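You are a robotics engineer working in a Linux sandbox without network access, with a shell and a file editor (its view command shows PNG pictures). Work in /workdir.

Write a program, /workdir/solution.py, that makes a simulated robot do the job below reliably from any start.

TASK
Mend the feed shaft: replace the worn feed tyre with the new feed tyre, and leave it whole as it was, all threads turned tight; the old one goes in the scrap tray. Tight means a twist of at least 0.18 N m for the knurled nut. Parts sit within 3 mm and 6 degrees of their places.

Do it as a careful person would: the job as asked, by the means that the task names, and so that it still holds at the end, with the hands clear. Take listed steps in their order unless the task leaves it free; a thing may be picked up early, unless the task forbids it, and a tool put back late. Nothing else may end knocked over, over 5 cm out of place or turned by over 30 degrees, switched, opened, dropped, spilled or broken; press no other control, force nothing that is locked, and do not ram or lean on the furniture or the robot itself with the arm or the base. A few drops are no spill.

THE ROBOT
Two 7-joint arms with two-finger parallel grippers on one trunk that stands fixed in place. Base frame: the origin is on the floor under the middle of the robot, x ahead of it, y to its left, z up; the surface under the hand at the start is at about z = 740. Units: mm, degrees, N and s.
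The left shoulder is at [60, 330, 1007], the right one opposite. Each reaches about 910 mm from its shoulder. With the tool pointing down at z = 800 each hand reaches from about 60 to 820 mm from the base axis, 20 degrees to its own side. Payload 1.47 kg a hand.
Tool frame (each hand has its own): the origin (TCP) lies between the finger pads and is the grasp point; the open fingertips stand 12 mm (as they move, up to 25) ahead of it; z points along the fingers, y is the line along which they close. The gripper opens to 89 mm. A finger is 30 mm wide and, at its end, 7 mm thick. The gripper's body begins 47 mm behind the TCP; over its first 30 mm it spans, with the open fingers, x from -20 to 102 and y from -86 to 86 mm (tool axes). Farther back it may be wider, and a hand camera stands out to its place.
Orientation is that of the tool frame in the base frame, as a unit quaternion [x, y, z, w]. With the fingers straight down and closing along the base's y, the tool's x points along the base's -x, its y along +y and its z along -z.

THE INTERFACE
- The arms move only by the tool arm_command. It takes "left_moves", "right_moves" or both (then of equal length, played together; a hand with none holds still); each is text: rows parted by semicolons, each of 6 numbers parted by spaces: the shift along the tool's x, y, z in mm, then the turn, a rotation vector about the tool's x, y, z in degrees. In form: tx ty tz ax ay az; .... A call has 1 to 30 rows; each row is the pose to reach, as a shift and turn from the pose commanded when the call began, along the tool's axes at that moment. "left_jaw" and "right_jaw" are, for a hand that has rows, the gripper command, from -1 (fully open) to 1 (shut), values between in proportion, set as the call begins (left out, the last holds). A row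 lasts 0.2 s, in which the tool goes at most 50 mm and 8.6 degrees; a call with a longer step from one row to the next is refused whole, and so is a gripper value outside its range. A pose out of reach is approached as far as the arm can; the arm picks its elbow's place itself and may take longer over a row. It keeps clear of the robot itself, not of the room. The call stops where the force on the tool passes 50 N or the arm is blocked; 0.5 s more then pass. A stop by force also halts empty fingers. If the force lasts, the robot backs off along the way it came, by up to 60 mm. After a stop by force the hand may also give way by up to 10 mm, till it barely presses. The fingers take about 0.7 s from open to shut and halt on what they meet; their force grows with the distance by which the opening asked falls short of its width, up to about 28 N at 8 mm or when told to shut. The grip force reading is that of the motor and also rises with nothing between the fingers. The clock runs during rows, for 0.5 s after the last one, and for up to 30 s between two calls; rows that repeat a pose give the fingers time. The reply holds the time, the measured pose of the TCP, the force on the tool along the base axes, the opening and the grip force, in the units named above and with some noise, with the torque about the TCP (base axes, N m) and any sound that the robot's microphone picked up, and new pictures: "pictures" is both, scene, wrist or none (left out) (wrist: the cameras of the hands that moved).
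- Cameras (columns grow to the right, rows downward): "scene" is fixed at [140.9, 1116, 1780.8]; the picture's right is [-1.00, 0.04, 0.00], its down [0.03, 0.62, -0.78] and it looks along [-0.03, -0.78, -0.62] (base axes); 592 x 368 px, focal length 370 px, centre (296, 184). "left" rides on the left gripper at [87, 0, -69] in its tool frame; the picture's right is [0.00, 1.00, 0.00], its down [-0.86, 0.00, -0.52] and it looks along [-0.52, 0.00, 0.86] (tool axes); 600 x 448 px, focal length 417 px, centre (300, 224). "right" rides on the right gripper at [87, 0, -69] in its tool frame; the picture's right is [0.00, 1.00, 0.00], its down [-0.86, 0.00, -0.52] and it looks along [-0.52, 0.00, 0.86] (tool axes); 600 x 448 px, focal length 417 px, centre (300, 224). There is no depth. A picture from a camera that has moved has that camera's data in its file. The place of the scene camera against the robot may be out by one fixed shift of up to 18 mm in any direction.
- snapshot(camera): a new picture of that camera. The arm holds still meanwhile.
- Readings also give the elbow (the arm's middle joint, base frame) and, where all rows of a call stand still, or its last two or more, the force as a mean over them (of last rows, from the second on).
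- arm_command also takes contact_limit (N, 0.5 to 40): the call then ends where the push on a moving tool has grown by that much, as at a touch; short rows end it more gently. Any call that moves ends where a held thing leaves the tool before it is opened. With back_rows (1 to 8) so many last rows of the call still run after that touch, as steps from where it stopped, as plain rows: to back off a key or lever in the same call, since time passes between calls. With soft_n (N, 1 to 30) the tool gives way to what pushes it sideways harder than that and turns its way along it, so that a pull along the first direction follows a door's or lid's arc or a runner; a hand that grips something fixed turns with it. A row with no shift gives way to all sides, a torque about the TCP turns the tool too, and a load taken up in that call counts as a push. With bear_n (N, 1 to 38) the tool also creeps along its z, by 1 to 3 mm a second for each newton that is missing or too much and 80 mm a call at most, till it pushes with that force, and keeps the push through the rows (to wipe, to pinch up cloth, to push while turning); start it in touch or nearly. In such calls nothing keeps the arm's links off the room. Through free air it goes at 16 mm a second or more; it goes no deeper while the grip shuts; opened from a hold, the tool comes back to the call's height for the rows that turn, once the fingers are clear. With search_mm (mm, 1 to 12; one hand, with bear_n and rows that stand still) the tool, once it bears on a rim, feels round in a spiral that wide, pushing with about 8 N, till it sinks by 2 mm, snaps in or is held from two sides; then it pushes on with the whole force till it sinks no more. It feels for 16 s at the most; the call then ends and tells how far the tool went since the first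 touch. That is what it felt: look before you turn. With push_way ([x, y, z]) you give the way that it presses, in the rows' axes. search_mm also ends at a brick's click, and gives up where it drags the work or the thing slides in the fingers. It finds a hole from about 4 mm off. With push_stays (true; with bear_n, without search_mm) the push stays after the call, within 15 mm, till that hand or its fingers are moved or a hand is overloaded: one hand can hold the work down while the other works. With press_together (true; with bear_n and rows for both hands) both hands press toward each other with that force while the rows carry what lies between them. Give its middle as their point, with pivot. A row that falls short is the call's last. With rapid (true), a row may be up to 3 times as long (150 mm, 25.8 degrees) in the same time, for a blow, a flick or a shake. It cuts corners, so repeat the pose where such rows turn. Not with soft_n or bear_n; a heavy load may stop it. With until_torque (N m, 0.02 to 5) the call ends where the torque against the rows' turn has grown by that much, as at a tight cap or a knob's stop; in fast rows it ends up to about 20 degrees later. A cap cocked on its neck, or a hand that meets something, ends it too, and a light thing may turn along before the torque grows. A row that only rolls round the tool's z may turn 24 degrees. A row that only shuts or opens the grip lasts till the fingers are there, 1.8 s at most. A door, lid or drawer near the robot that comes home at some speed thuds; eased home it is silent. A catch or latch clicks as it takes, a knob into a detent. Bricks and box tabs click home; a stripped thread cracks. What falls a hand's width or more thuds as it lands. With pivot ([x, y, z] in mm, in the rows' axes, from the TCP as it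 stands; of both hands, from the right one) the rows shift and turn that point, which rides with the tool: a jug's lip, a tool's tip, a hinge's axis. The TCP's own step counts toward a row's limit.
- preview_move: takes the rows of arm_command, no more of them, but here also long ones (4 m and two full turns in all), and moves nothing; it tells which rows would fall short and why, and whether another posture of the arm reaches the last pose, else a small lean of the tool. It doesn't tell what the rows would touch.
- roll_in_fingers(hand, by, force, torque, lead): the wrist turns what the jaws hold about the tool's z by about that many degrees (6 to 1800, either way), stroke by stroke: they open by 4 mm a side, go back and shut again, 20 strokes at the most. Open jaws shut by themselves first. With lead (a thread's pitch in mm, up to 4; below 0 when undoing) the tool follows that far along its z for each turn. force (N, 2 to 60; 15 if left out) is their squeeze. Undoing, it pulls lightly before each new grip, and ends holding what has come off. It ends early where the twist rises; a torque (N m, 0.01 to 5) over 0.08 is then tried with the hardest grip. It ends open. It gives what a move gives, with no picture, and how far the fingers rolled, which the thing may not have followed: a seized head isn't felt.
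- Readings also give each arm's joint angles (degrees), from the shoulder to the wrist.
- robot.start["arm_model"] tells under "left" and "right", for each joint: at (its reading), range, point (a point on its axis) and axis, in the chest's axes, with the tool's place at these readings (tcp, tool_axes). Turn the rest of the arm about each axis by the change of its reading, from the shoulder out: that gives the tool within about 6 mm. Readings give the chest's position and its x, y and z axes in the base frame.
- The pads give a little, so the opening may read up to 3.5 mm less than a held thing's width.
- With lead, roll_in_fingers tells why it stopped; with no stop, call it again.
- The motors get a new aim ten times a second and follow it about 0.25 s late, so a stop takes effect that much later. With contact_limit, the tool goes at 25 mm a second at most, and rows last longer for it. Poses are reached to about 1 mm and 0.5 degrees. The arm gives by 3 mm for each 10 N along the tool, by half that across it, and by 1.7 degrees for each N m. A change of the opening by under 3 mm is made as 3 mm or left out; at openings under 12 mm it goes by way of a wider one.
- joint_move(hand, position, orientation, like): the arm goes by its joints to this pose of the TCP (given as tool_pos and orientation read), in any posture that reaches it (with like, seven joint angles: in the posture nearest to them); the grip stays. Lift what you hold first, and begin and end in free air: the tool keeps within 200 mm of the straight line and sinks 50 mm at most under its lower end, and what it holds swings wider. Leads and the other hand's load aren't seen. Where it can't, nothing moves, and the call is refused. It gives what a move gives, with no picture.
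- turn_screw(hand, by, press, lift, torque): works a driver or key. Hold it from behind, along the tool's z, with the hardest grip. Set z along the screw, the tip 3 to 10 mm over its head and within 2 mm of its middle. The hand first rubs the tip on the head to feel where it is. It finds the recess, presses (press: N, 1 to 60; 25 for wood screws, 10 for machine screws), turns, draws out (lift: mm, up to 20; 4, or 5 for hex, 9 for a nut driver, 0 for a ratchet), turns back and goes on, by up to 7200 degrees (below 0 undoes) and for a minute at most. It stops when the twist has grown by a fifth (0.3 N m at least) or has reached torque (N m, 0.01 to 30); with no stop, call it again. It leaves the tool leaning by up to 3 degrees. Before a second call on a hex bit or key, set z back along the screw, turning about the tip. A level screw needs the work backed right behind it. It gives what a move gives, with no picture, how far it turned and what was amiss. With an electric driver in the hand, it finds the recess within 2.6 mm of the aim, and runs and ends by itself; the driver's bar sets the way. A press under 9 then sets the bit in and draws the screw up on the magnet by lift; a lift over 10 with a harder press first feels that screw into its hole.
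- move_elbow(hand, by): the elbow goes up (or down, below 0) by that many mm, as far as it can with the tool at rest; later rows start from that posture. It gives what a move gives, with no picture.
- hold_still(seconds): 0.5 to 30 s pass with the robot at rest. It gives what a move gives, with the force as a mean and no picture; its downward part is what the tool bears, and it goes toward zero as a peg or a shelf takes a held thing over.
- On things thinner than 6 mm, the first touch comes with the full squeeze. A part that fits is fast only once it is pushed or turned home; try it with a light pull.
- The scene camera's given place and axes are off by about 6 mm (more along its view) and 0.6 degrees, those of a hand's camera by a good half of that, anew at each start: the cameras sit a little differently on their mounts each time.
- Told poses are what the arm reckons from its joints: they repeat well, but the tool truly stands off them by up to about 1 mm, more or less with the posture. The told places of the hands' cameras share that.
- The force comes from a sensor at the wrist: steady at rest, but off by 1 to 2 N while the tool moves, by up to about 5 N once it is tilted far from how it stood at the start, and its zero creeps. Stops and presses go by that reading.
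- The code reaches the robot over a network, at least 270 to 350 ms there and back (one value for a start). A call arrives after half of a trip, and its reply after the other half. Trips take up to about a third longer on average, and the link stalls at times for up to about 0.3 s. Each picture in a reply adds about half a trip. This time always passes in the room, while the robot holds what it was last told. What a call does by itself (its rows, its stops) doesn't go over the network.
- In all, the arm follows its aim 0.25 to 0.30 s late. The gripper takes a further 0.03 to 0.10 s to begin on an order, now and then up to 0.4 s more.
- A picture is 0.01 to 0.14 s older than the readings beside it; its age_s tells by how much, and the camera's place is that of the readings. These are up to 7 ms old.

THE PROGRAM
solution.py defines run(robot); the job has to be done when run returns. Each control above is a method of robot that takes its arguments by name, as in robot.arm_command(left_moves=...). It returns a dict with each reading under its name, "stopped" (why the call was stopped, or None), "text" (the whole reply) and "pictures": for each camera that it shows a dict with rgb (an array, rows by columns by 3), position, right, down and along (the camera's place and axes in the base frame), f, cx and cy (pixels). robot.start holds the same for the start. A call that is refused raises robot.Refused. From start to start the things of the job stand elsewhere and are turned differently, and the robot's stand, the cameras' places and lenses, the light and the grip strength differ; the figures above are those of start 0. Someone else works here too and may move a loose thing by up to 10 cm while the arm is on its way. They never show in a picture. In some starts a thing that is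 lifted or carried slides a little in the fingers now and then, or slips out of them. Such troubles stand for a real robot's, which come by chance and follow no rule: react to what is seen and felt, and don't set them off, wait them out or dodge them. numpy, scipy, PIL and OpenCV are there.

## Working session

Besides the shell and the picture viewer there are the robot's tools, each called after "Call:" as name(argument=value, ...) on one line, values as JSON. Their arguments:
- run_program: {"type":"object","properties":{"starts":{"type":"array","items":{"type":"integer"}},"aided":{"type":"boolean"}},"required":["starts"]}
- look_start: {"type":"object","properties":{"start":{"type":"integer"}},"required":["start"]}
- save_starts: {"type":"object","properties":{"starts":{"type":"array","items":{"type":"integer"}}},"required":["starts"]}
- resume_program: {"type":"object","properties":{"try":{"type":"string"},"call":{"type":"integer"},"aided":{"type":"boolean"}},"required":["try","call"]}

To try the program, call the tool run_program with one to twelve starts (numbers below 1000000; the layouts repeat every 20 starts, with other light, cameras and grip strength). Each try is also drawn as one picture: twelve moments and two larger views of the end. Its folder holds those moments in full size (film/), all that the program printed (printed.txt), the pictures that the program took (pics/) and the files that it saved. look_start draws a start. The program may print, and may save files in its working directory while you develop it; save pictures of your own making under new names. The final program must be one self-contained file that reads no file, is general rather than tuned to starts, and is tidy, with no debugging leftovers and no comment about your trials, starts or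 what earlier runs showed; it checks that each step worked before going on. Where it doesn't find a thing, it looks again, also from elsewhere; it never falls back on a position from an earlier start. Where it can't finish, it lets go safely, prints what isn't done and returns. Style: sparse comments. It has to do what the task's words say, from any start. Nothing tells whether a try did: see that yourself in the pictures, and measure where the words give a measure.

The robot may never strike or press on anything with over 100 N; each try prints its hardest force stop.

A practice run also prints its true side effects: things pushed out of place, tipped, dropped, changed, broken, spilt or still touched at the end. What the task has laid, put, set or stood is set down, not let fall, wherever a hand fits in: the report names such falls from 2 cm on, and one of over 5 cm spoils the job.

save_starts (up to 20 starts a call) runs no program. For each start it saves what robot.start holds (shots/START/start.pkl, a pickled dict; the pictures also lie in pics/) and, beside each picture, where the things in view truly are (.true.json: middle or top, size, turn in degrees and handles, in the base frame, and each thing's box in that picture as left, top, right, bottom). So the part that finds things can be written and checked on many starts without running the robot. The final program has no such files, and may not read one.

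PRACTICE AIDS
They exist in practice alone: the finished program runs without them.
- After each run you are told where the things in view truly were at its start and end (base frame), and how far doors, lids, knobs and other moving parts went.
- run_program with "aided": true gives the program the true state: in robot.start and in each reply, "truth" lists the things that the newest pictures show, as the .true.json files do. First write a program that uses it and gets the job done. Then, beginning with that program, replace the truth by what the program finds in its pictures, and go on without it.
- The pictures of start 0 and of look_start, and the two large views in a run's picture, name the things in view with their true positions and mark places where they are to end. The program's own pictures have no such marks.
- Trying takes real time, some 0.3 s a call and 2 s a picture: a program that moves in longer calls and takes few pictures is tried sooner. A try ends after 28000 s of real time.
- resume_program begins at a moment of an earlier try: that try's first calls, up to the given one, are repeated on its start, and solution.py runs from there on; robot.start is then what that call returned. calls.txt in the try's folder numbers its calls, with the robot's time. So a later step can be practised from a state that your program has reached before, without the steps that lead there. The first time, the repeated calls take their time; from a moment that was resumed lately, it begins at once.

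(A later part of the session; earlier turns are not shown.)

View /workdir/v/m0.png

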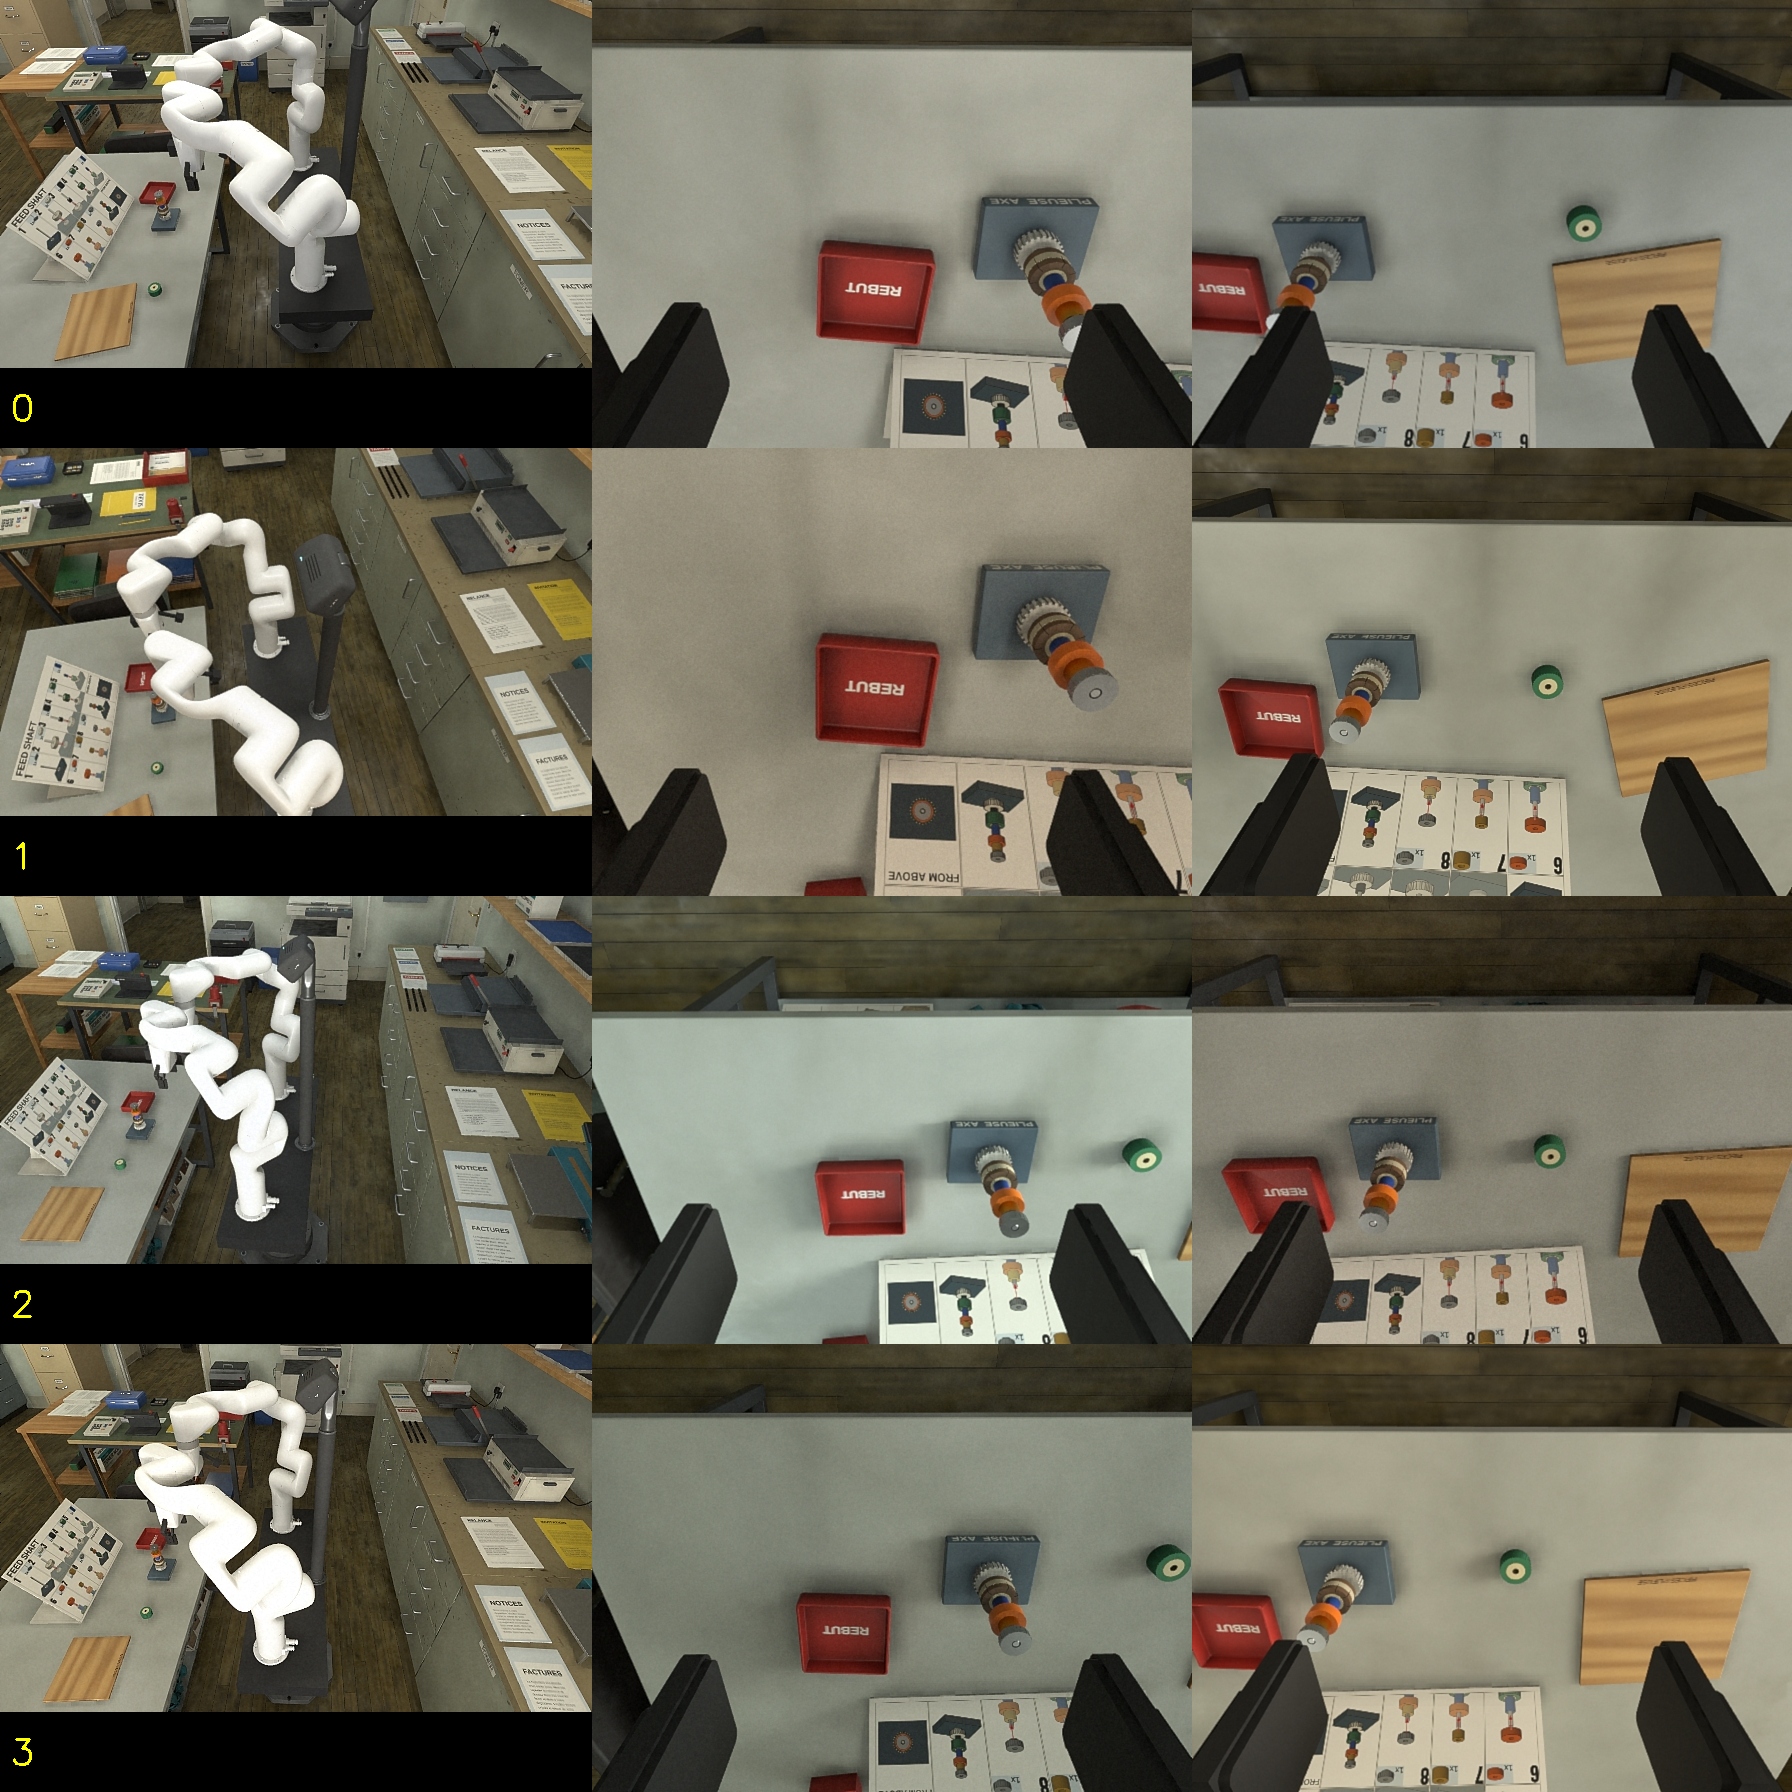

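View /workdir/v/m1.png

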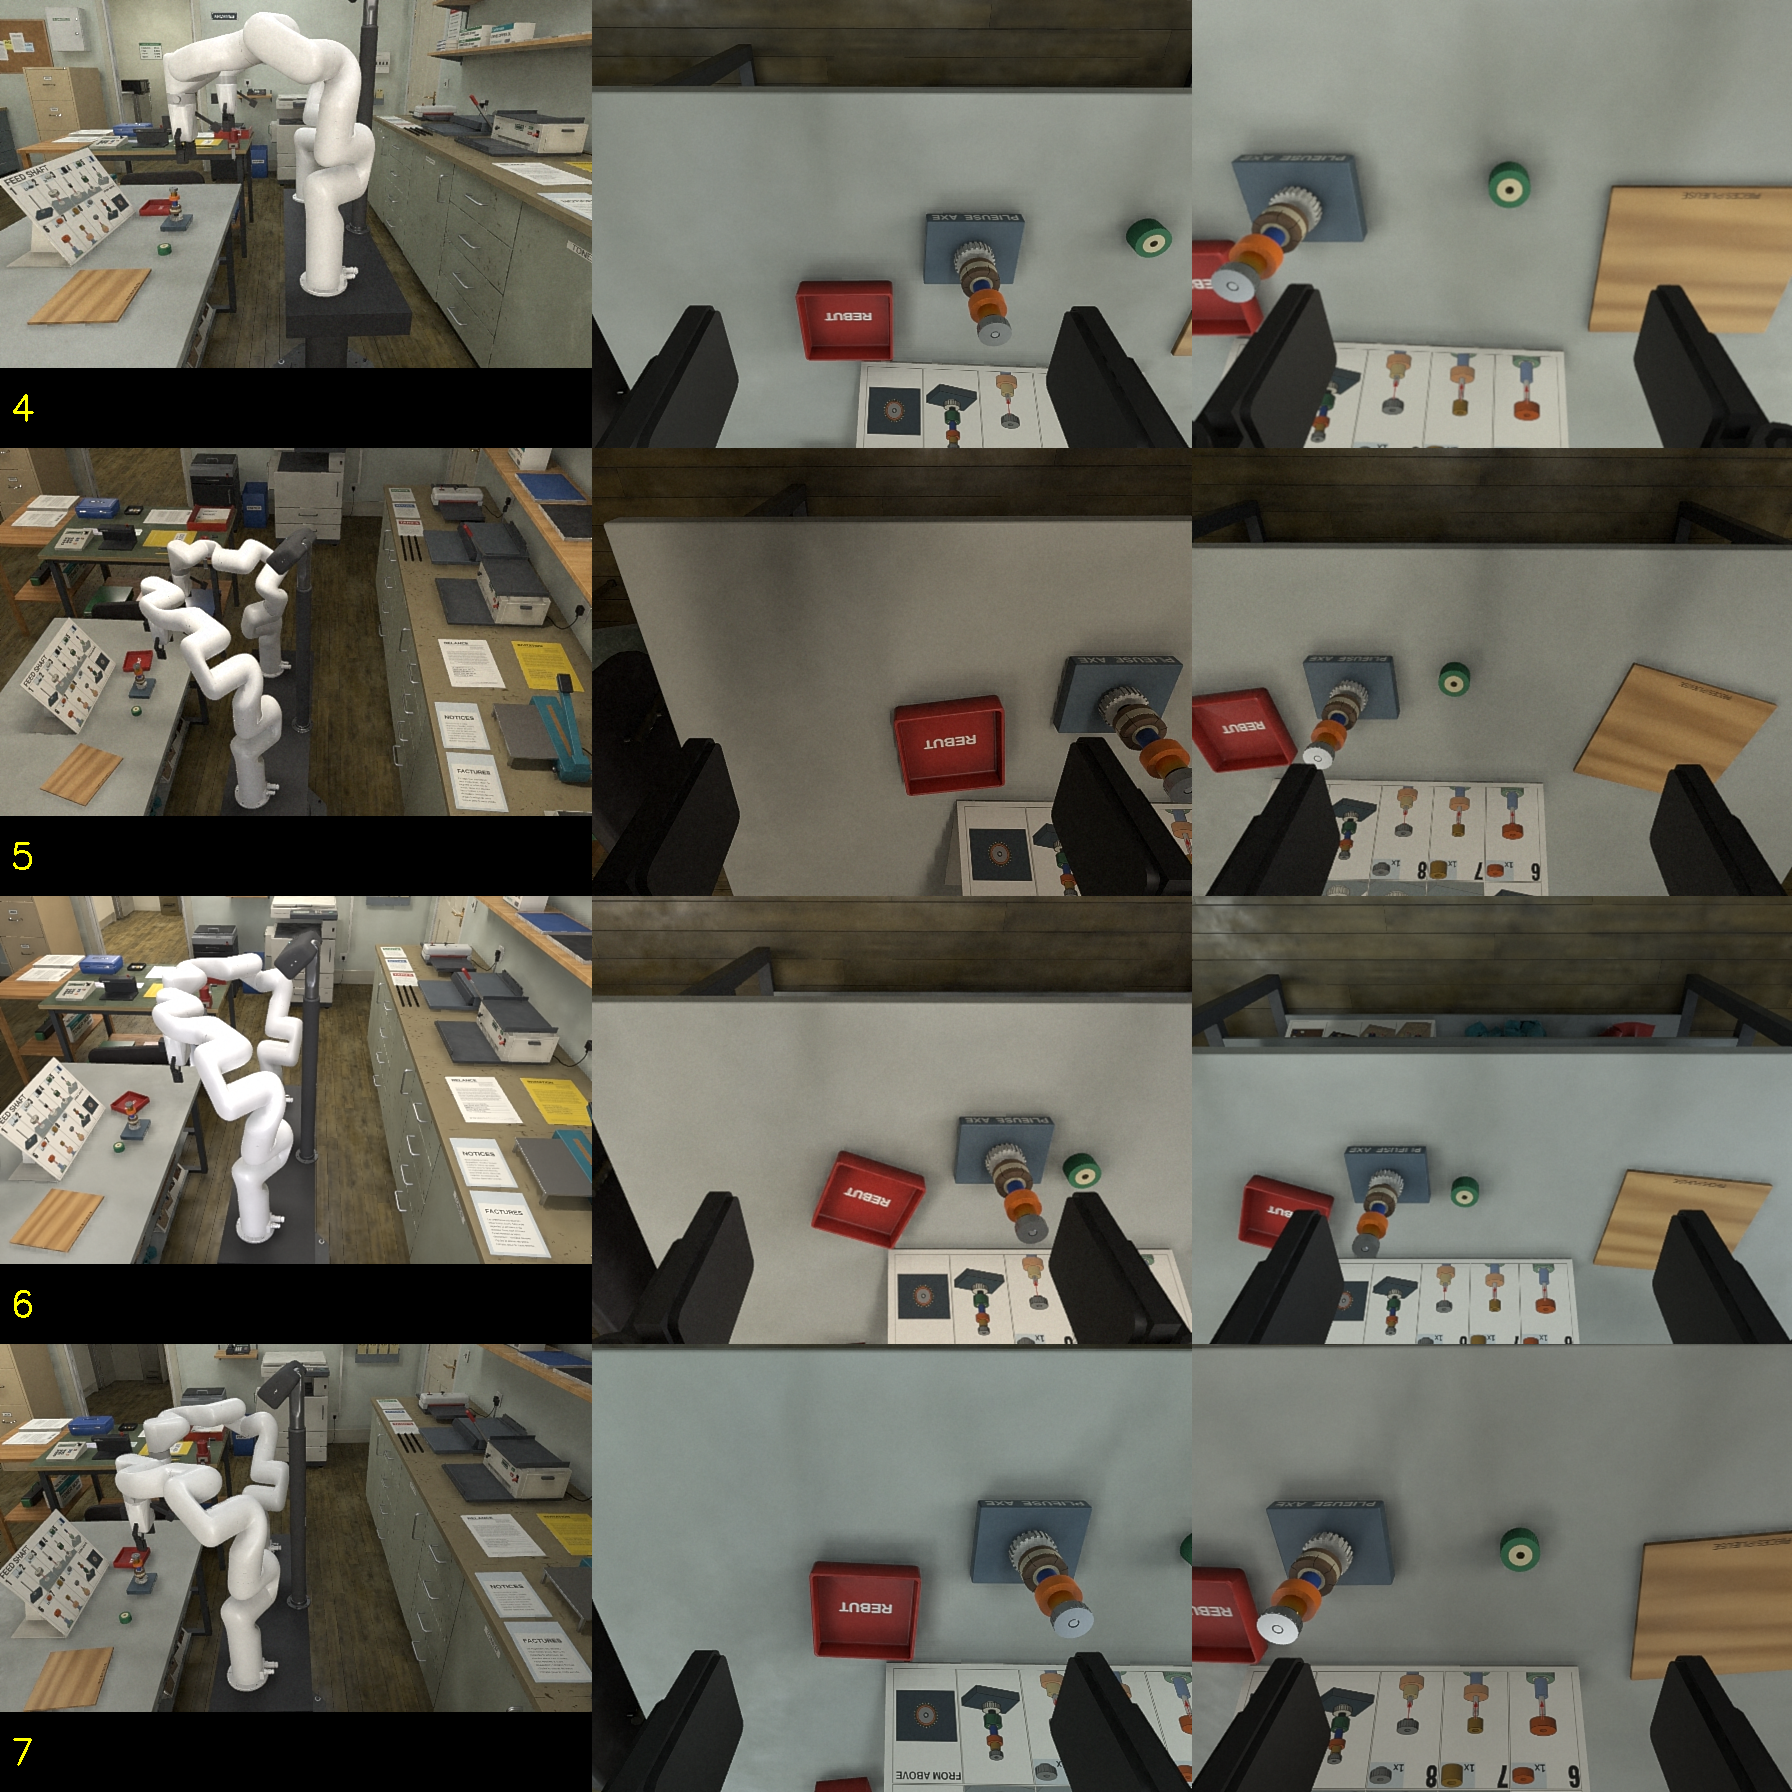

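View /workdir/v/m2.png

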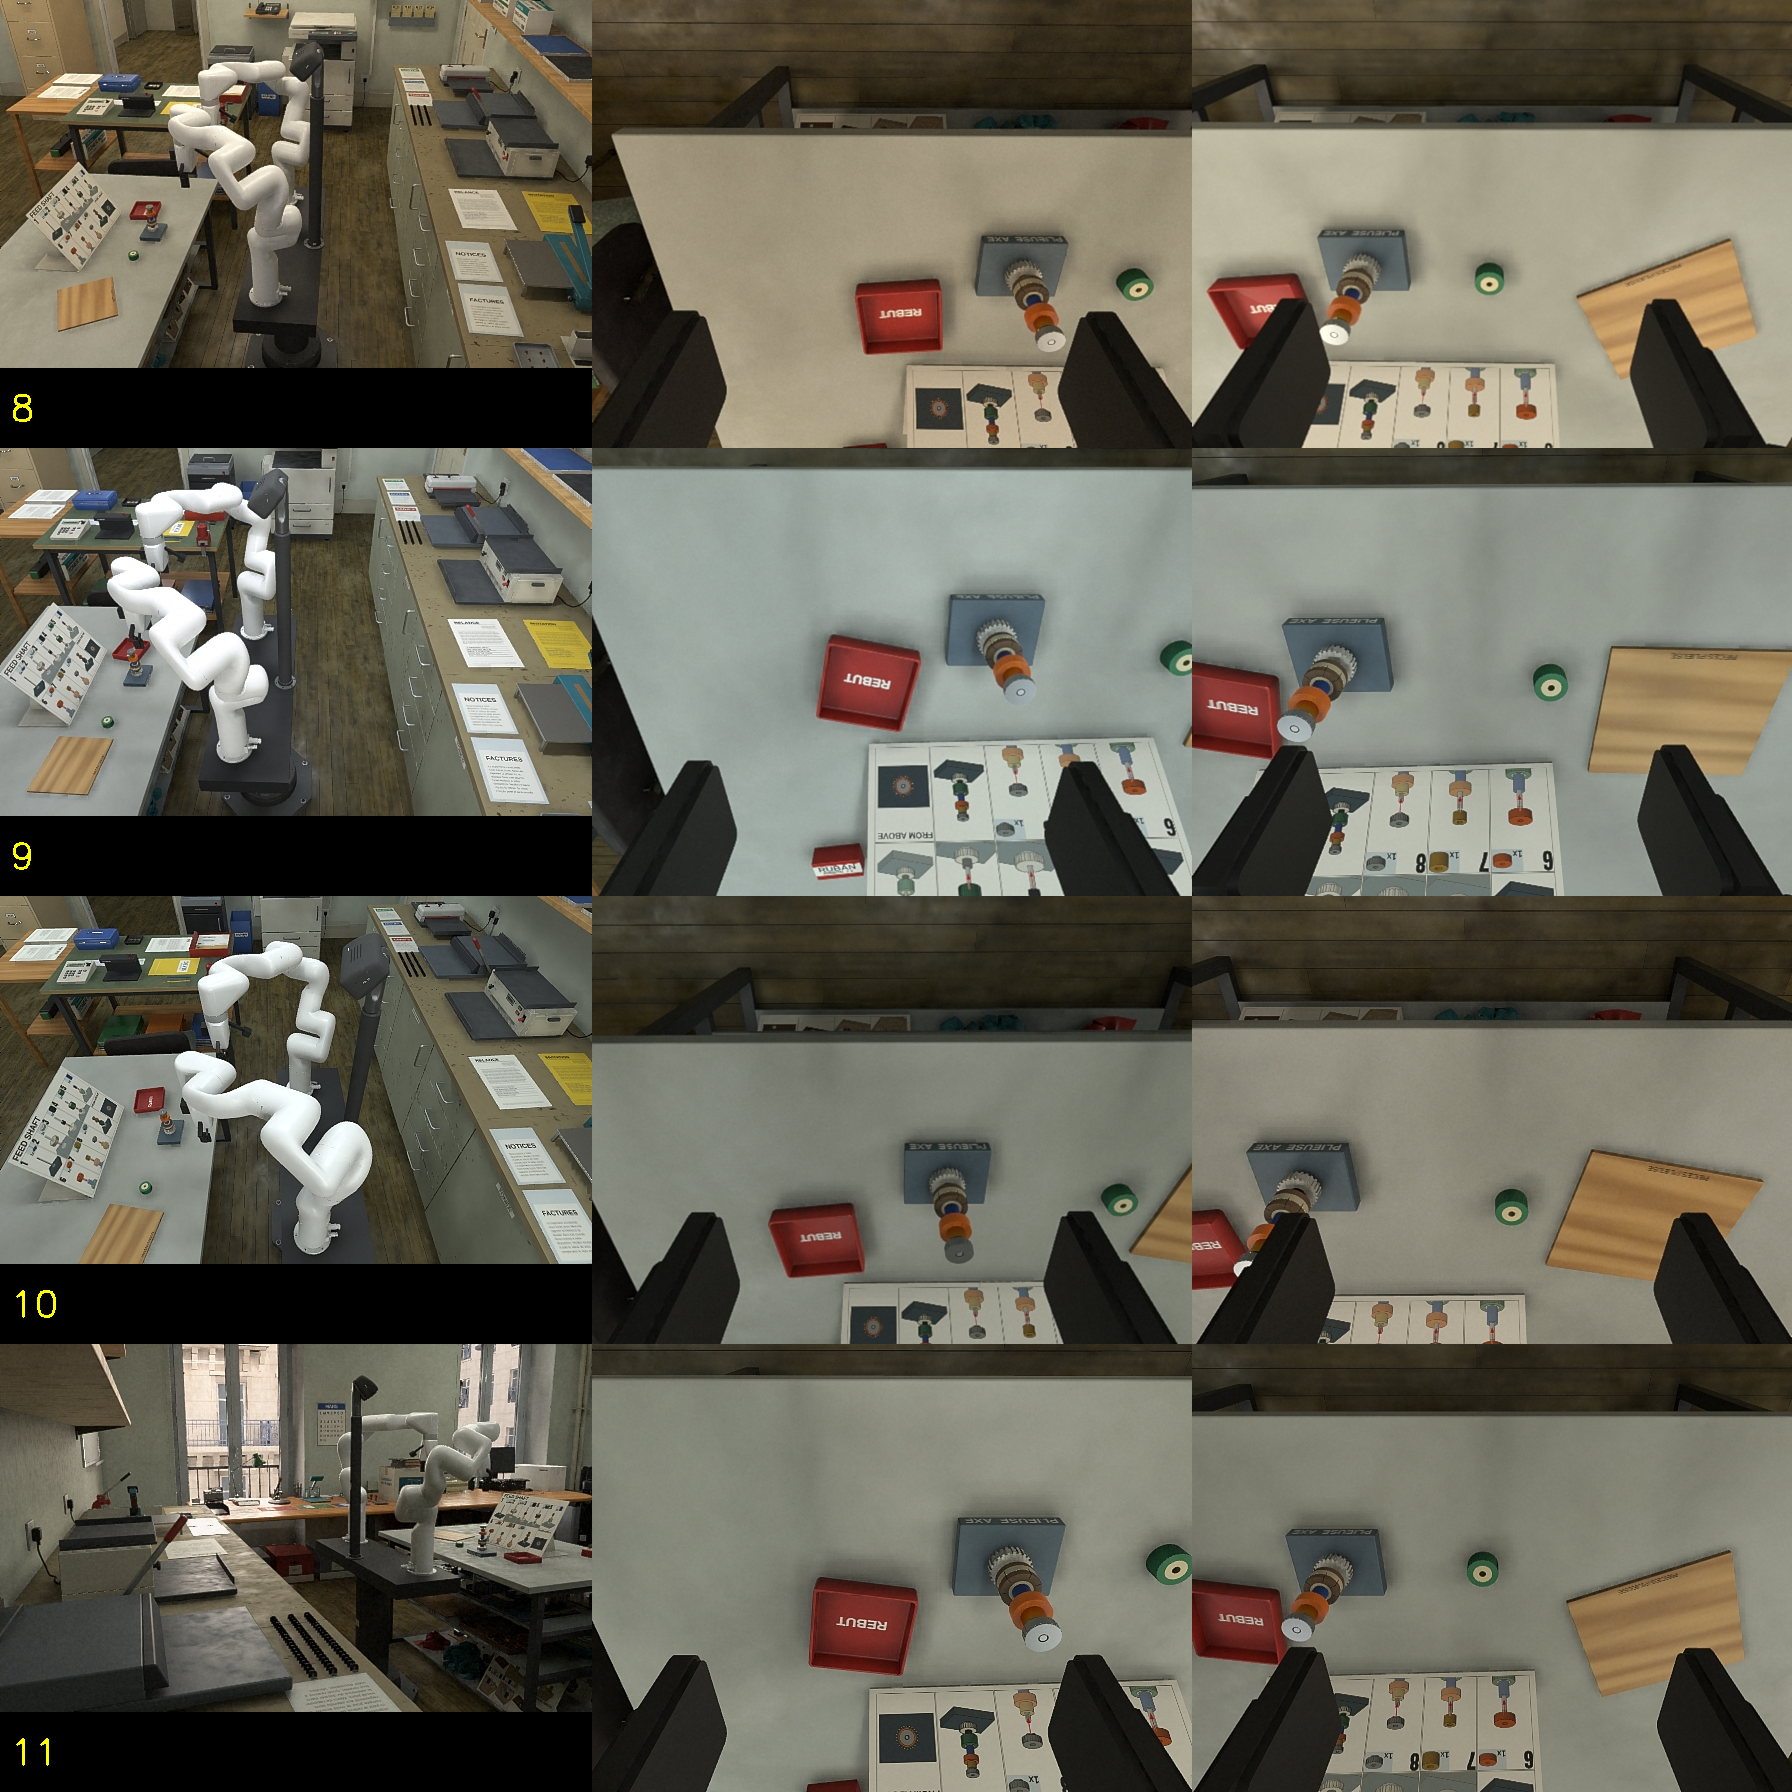

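View /workdir/v/m3.png

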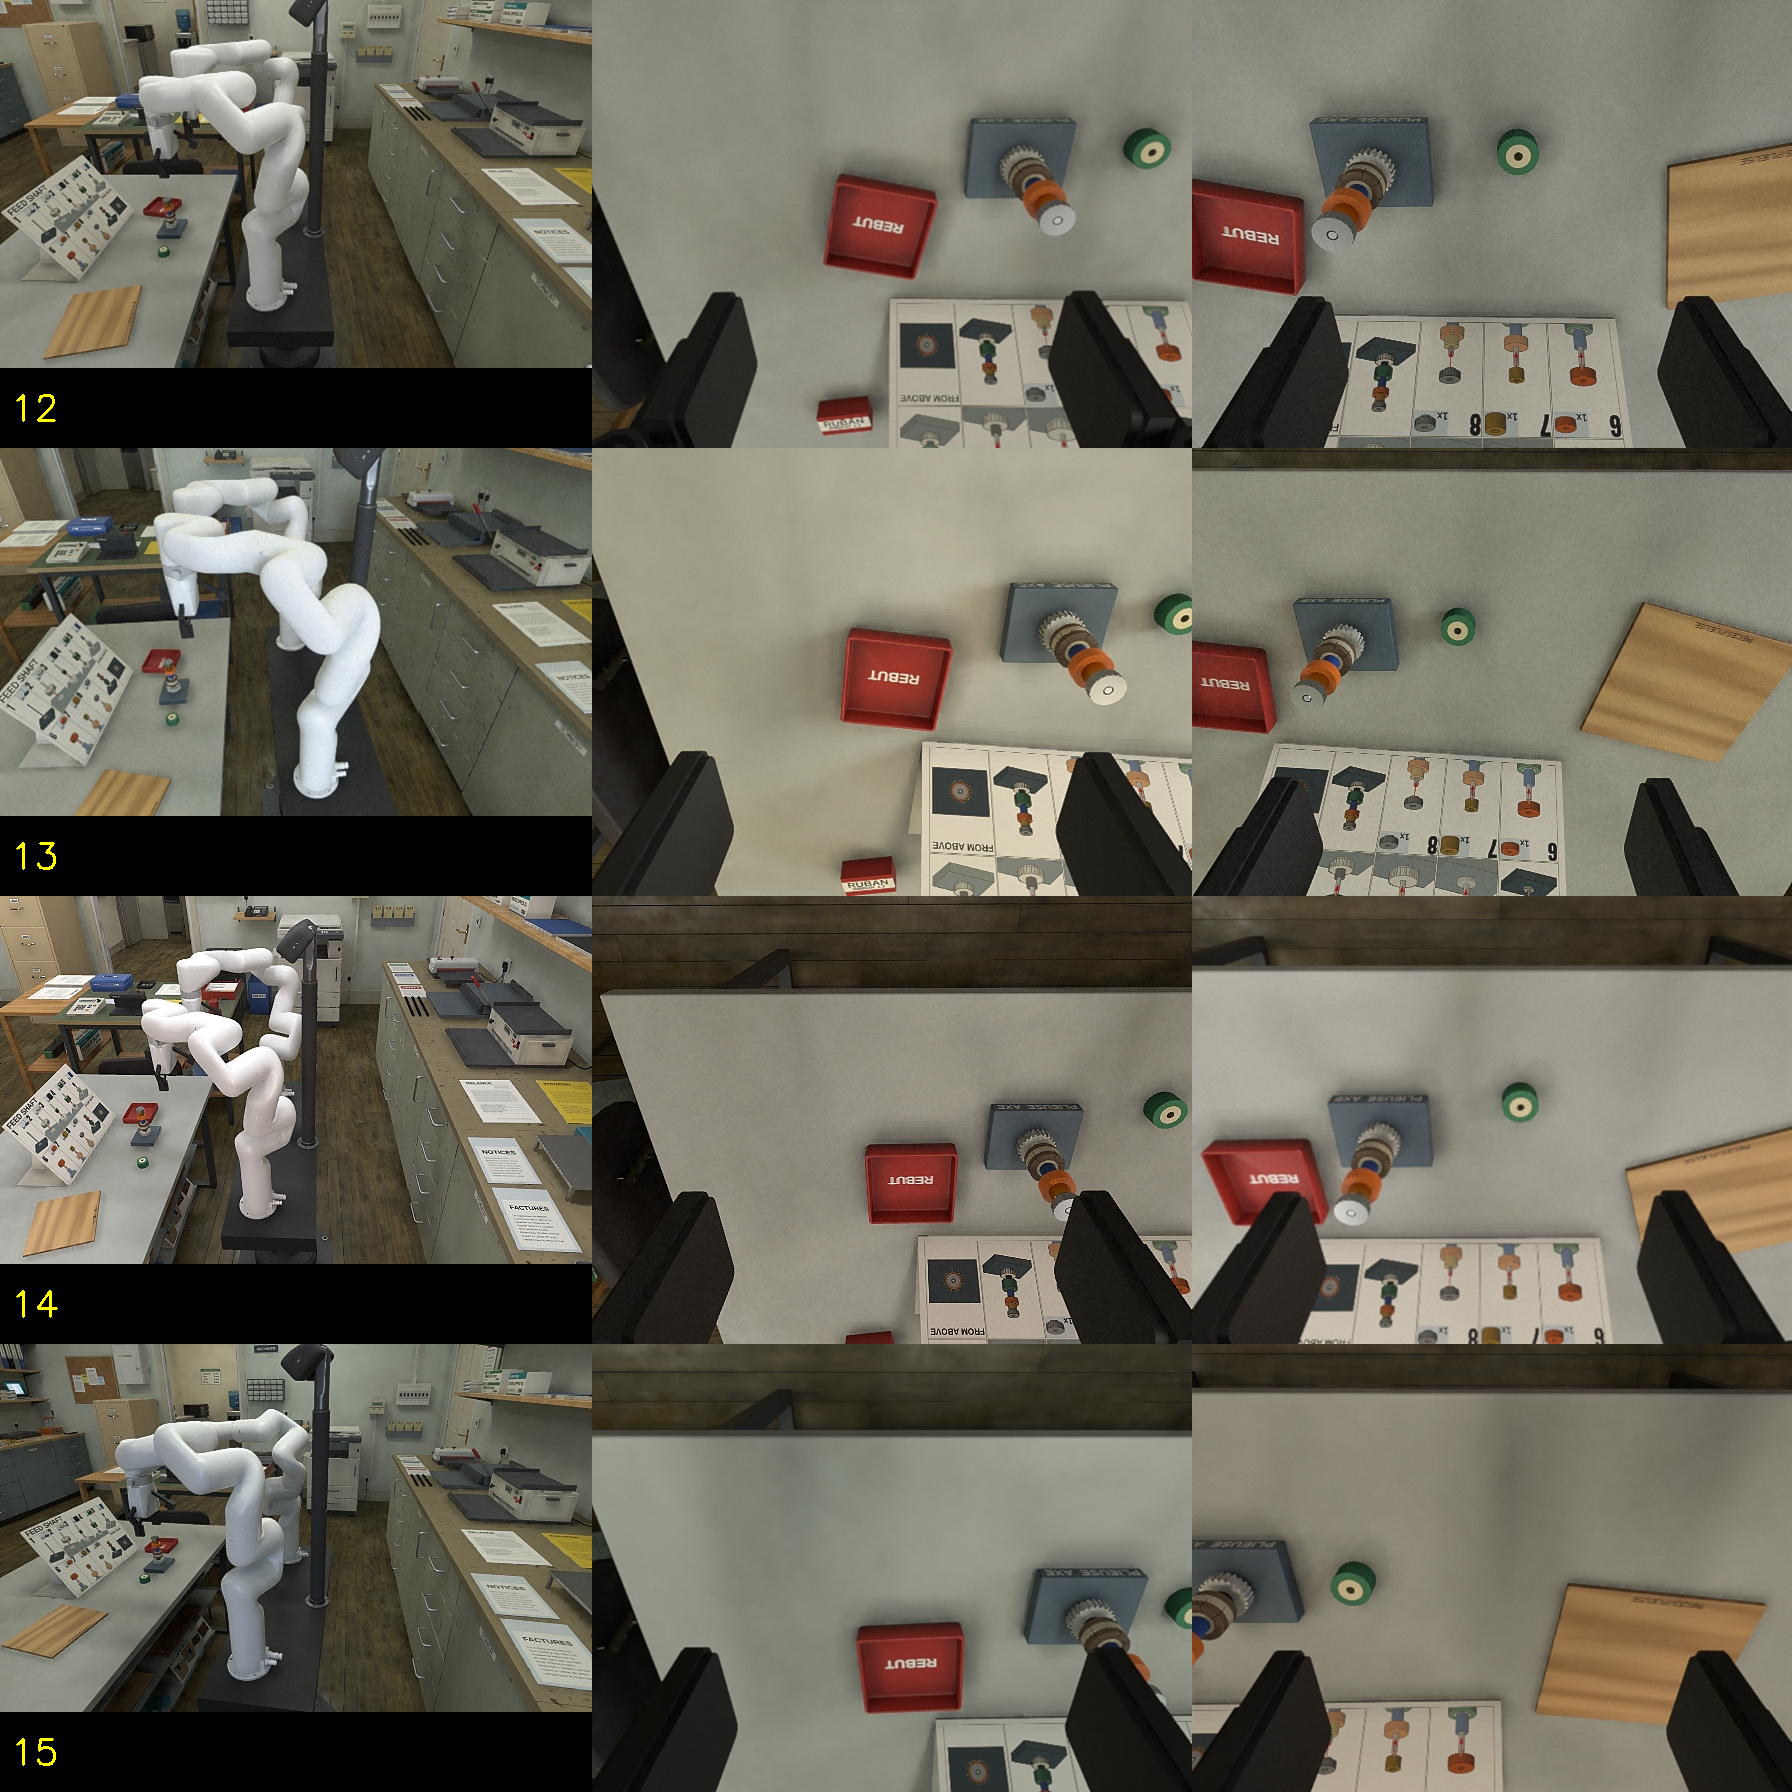

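View /workdir/v/m4.png

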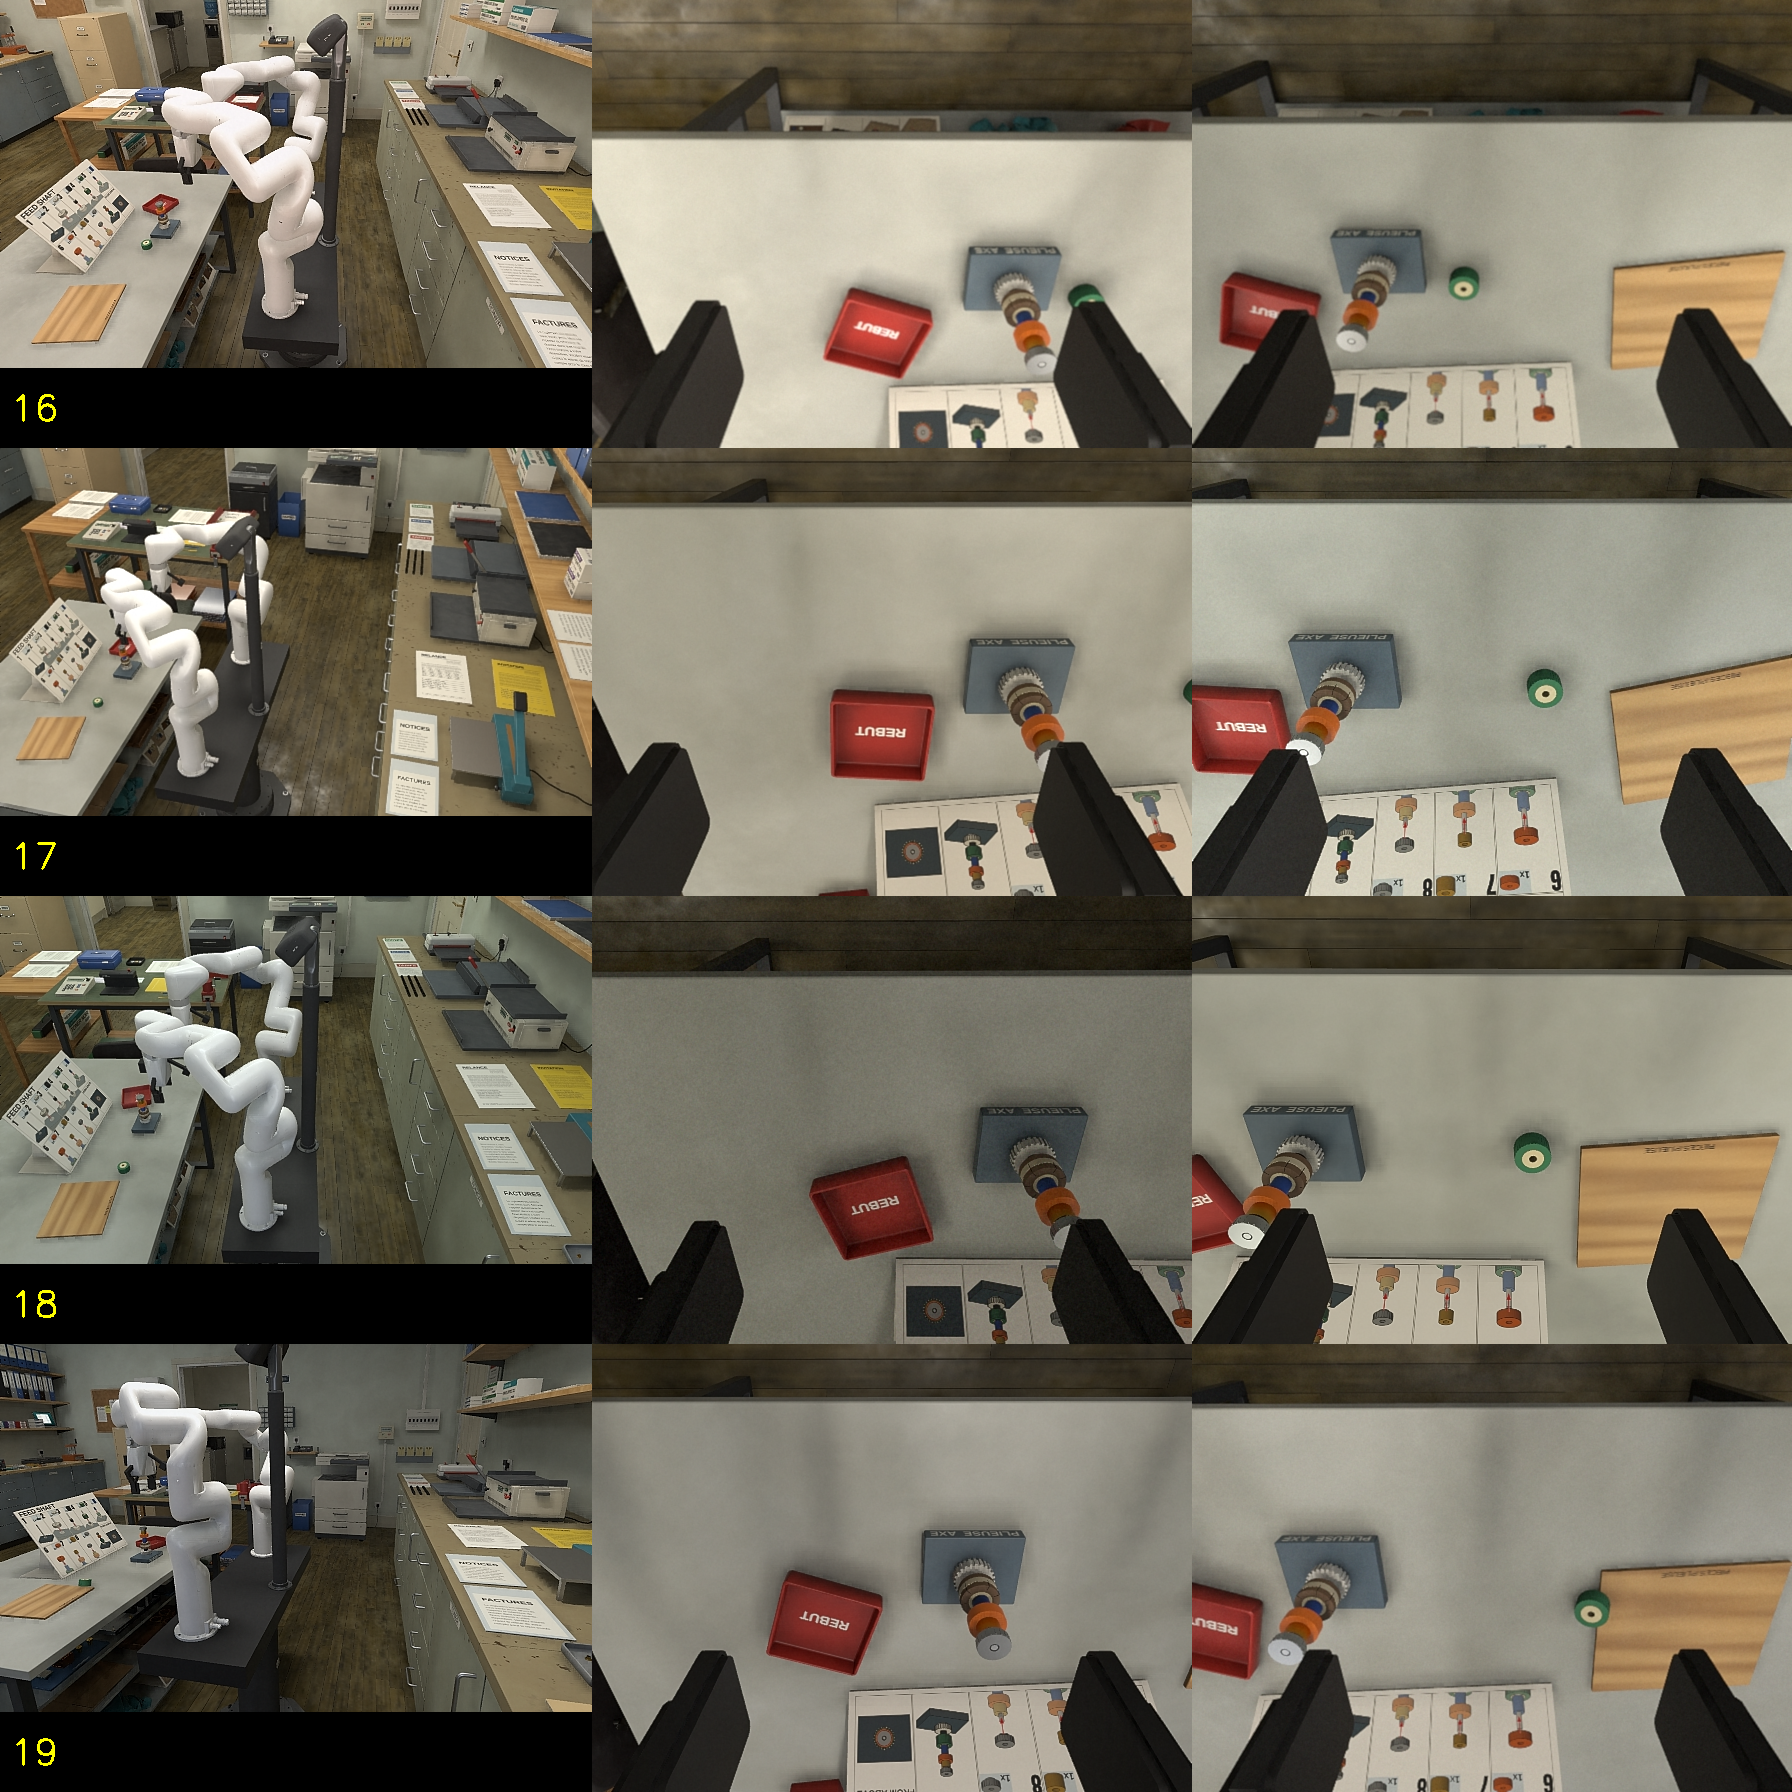

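```bash
cd /workdir; cat > lib0.py <<'E'
import numpy as np, cv2, pickle
from scipy.spatial.transform import Rotation as Rot
DOWN=np.array([[-1.,0,0],[0,1,0],[0,0,-1]])
def ori(yaw=0,tilt=0):
    return Rot.from_euler('z',yaw,degrees=True).as_matrix()@Rot.from_euler('y',-tilt,degrees=True).as_matrix()@DOWN
class Bot:
    def __init__(s,robot):
        s.r=robot; s.last=dict(robot.start); s.n=0
    def pose(s,h):
        return np.array(s.last[h+'_tool_pos'],float),Rot.from_quat(s.last[h+'_orientation']).as_matrix()
    def upd(s,r):
        s.last.update(r); return r
    def go(s,h,p=None,R=None,step=30,astep=6,jaw=None,hold=0,**kw):
        p0,R0=s.pose(h)
        p=p0 if p is None else np.array(p,float); R=R0 if R is None else R
        d=R0.T@(p-p0); w=Rot.from_matrix(R0.T@R).as_rotvec(degrees=True)
        n=int(max(1,np.ceil(np.linalg.norm(d)/step),np.ceil(np.linalg.norm(w)/astep)))
        n=min(n,30-hold)
        rows=[np.r_[d,w]*(i+1)/n for i in range(n)]+[np.r_[d,w]]*hold
        a={h+'_moves':';'.join(' '.join('%.3f'%v for v in r) for r in rows)}
        if jaw is not None: a[h+'_jaw']=jaw
        return s.upd(s.r.arm_command(**a,**kw))
    def show(s,h,tag=''):
        l=s.last; p,R=s.pose(h)
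        print(tag,'t',l['t'],'p',p,'z',R[:,2].round(3),'x',R[:,0].round(3),'F',l[h+'_wrist_force'],'T',l[h+'_wrist_torque'],'w',l[h+'_grip_width'],'g',l[h+'_grasp_force'],'q',l[h+'_joint angles'],'stop',l['stopped'])
    def snap(s,h):
        r=s.r.snapshot(camera=h); return r['pictures'][h]
def extra(r):
    return ' | '.join(l for l in r['text'].split('\n') if not l.startswith(('left_','right_','chest','t:')))
E
cat > solution.py <<'E'
import sys; sys.path.insert(0,'/workdir')
from lib0 import *
def run(robot):
    b=Bot(robot)
    print([m for m in dir(robot) if not m.startswith('_')])
    S=np.array([605,40,0.])
    r=b.go('left',[400,400,1100]); b.show('left'); print(r['text']); print(r.keys())
    for p,R in [(S+[0,0,950],ori()),(S+[0,0,905],ori()),(S+[-60,0,900],ori(0,30)),(S+[-50,0,850],ori(0,30)),(S+[0,0,1000],ori(0,15)),(S+[0,100,1000],ori(0,15))]:
        r=b.go('right',p,R); b.show('right'); print(extra(r))
        r=b.go('right',p,R); b.show('right')
        r=robot.snapshot(camera='right'); print(r['text'][:300])
    for j in [-0.5,0,0.5,0.8,1,-1]:
        b.go('right',jaw=j,hold=3); b.show('right',j)
        if j in (0,1): b.snap('right')
E
```

```text
(no output)
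```

Call:
run_program(starts=[0], aided=true)

```text
start 0: the program ran to its end; ended at 36 s after 27 calls; force stops 0; side effects: none; picture: runs/002_start0/film.png
truly, at the start (base frame, mm): drive gear middle [605.0, 40.0, 774.0], turned -90.0 degrees; new feed tyre middle [567.0, 367.0, 752.0], turned 36.0 degrees; long spacer middle [605.0, 40.0, 831.0], turned -90.0 degrees; guide disc middle [605.0, 40.0, 850.0], turned -90.0 degrees; brass bush middle [605.0, 40.0, 864.0], turned -90.0 degrees; knurled nut middle [605.0, 40.0, 879.0], turned -90.0 degrees; worn feed tyre middle [605.0, 40.0, 806.0], turned -90.0 degrees; scrap tray inside top [677.0, -124.0, 743.0], turned -96.0 degrees; shaft holder middle [605.0, 40.0, 813.0], turned -90.0 degrees; scrap tray middle [677.0, -124.0, 754.0], turned -96.0 degrees
truly, at the end (base frame, mm): drive gear middle [605.0, 40.0, 774.0], turned -90.0 degrees; new feed tyre middle [567.0, 367.0, 752.0], turned 36.0 degrees; long spacer middle [605.0, 40.0, 831.0], turned -90.0 degrees; guide disc middle [605.0, 40.0, 850.0], turned -90.0 degrees; brass bush middle [605.0, 40.0, 864.0], turned -90.0 degrees; knurled nut middle [605.0, 40.0, 879.0], turned -90.0 degrees; worn feed tyre middle [605.0, 40.0, 806.0], turned -90.0 degrees; scrap tray inside top [677.0, -124.0, 743.0], turned -96.0 degrees; shaft holder middle [605.0, 40.0, 813.0], turned -90.0 degrees; leaflet middle [884.0, 102.0, 873.0], turned -94.0 degrees; scrap tray middle [677.0, -124.0, 754.0], turned -96.0 degrees; folder parts board middle [714.0, 460.0, 744.0], turned -79.0 degrees
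499  0.    -0.867] x [-0.867  0.006 -0.499] F [0.1, -0.2, -0.1] T [0.02, 0.02, 0.01] w 88.8 g 0.1 q [51.8, 25.5, -13.2, 112.3, -35.5, 23.6, -108.3] stop None
right joints allow a turn about the tool's z of: [350.0, -70.0]
 t 14.9 p [554.6  40.6 850.8] z [ 0.499  0.004 -0.867] x [-0.867 -0.001 -0.499] F [0.2, 0.0, 0.1] T [0.0, 0.03, 0.0] w 88.8 g 0.0 q [51.5, 25.3, -13.0, 112.5, -35.5, 23.4, -108.9] stop None
taken
 t 17.5 p [604.5  40.1 998.7] z [ 0.26  -0.001 -0.966] x [-0.966 -0.006 -0.26 ] F [-0.1, -0.2, -0.9] T [0.03, -0.05, 0.0] w 88.8 g 0.0 q [37.0, 27.5, 0.1, 78.6, -10.2, 62.3, -139.5] stop None
right joints allow a turn about the tool's z of: [340.0, -40.0]
 t 18.6 p [ 606.    40.3 1001.2] z [ 0.262 -0.004 -0.965] x [-0.965  0.001 -0.262] F [0.1, 0.1, -0.1] T [-0.01, 0.0, 0.0] w 88.8 g 0.1 q [37.1, 27.7, -0.1, 77.9, -10.3, 62.7, -139.0] stop None
taken
 t 21.1 p [604.5 139.9 999.6] z [ 0.258  0.001 -0.966] x [-0.966  0.004 -0.258] F [0.2, 0.0, -0.1] T [0.01, 0.03, 0.01] w 88.8 g 0.2 q [43.3, 47.3, 1.4, 46.1, -11.6, 75.9, -133.8] stop None
right joints allow a turn about the tool's z of: [320.0, -40.0]
 t 22.2 p [ 605.5  140.1 1001.2] z [ 0.258  0.003 -0.966] x [-0.966  0.004 -0.258] F [0.1, -0.1, -0.2] T [0.01, 0.01, 0.01] w 88.8 g 0.1 q [43.3, 47.6, 1.4, 45.3, -11.6, 76.3, -134.0] stop None
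taken
-0.5 t 24.9 p [ 605.4  140.  1000.8] z [ 0.258  0.007 -0.966] x [-0.966 -0.005 -0.258] F [0.2, -0.1, -0.1] T [0.01, 0.02, 0.01] w 66.8 g 0.1 q [43.2, 47.4, 1.6, 45.7, -11.6, 76.1, -134.4] stop None
0 t 27.0 p [ 605.3  140.  1000.8] z [ 0.258  0.007 -0.966] x [-0.966 -0.005 -0.258] F [0.1, 0.0, -0.1] T [-0.01, 0.01, 0.01] w 44.0 g 0.0 q [43.2, 47.4, 1.6, 45.7, -11.6, 76.1, -134.5] stop None
0.5 t 29.4 p [ 605.3  140.1 1000.8] z [ 0.258  0.007 -0.966] x [-0.966 -0.005 -0.258] F [0.1, 0.0, -0.1] T [-0.01, 0.01, 0.0] w 22.0 g 0.0 q [43.2, 47.4, 1.6, 45.7, -11.6, 76.1, -134.4] stop None
0.8 t 31.3 p [ 605.3  140.1 1000.8] z [ 0.258  0.007 -0.966] x [-0.966 -0.005 -0.258] F [0.1, 0.0, -0.1] T [-0.01, 0.0, 0.01] w 8.0 g 0.1 q [43.2, 47.4, 1.6, 45.7, -11.6, 76.1, -134.4] stop None
1 t 33.1 p [ 605.3  140.1 1000.8] z [ 0.258  0.007 -0.966] x [-0.966 -0.005 -0.258] F [0.1, -0.1, -0.1] T [0.0, 0.02, 0.01] w 0.0 g 22.4 q [43.2, 47.4, 1.6, 45.7, -11.6, 76.1, -134.4] stop None
-1 t 36.0 p [ 605.3  140.1 1000.8] z [ 0.258  0.007 -0.966] x [-0.966 -0.005 -0.258] F [0.1, -0.1, -0.1] T [0.0, 0.02, 0.01] w 88.8 g 0.0 q [43.2, 47.4, 1.6, 45.7, -11.6, 76.1, -134.4] stop None
```

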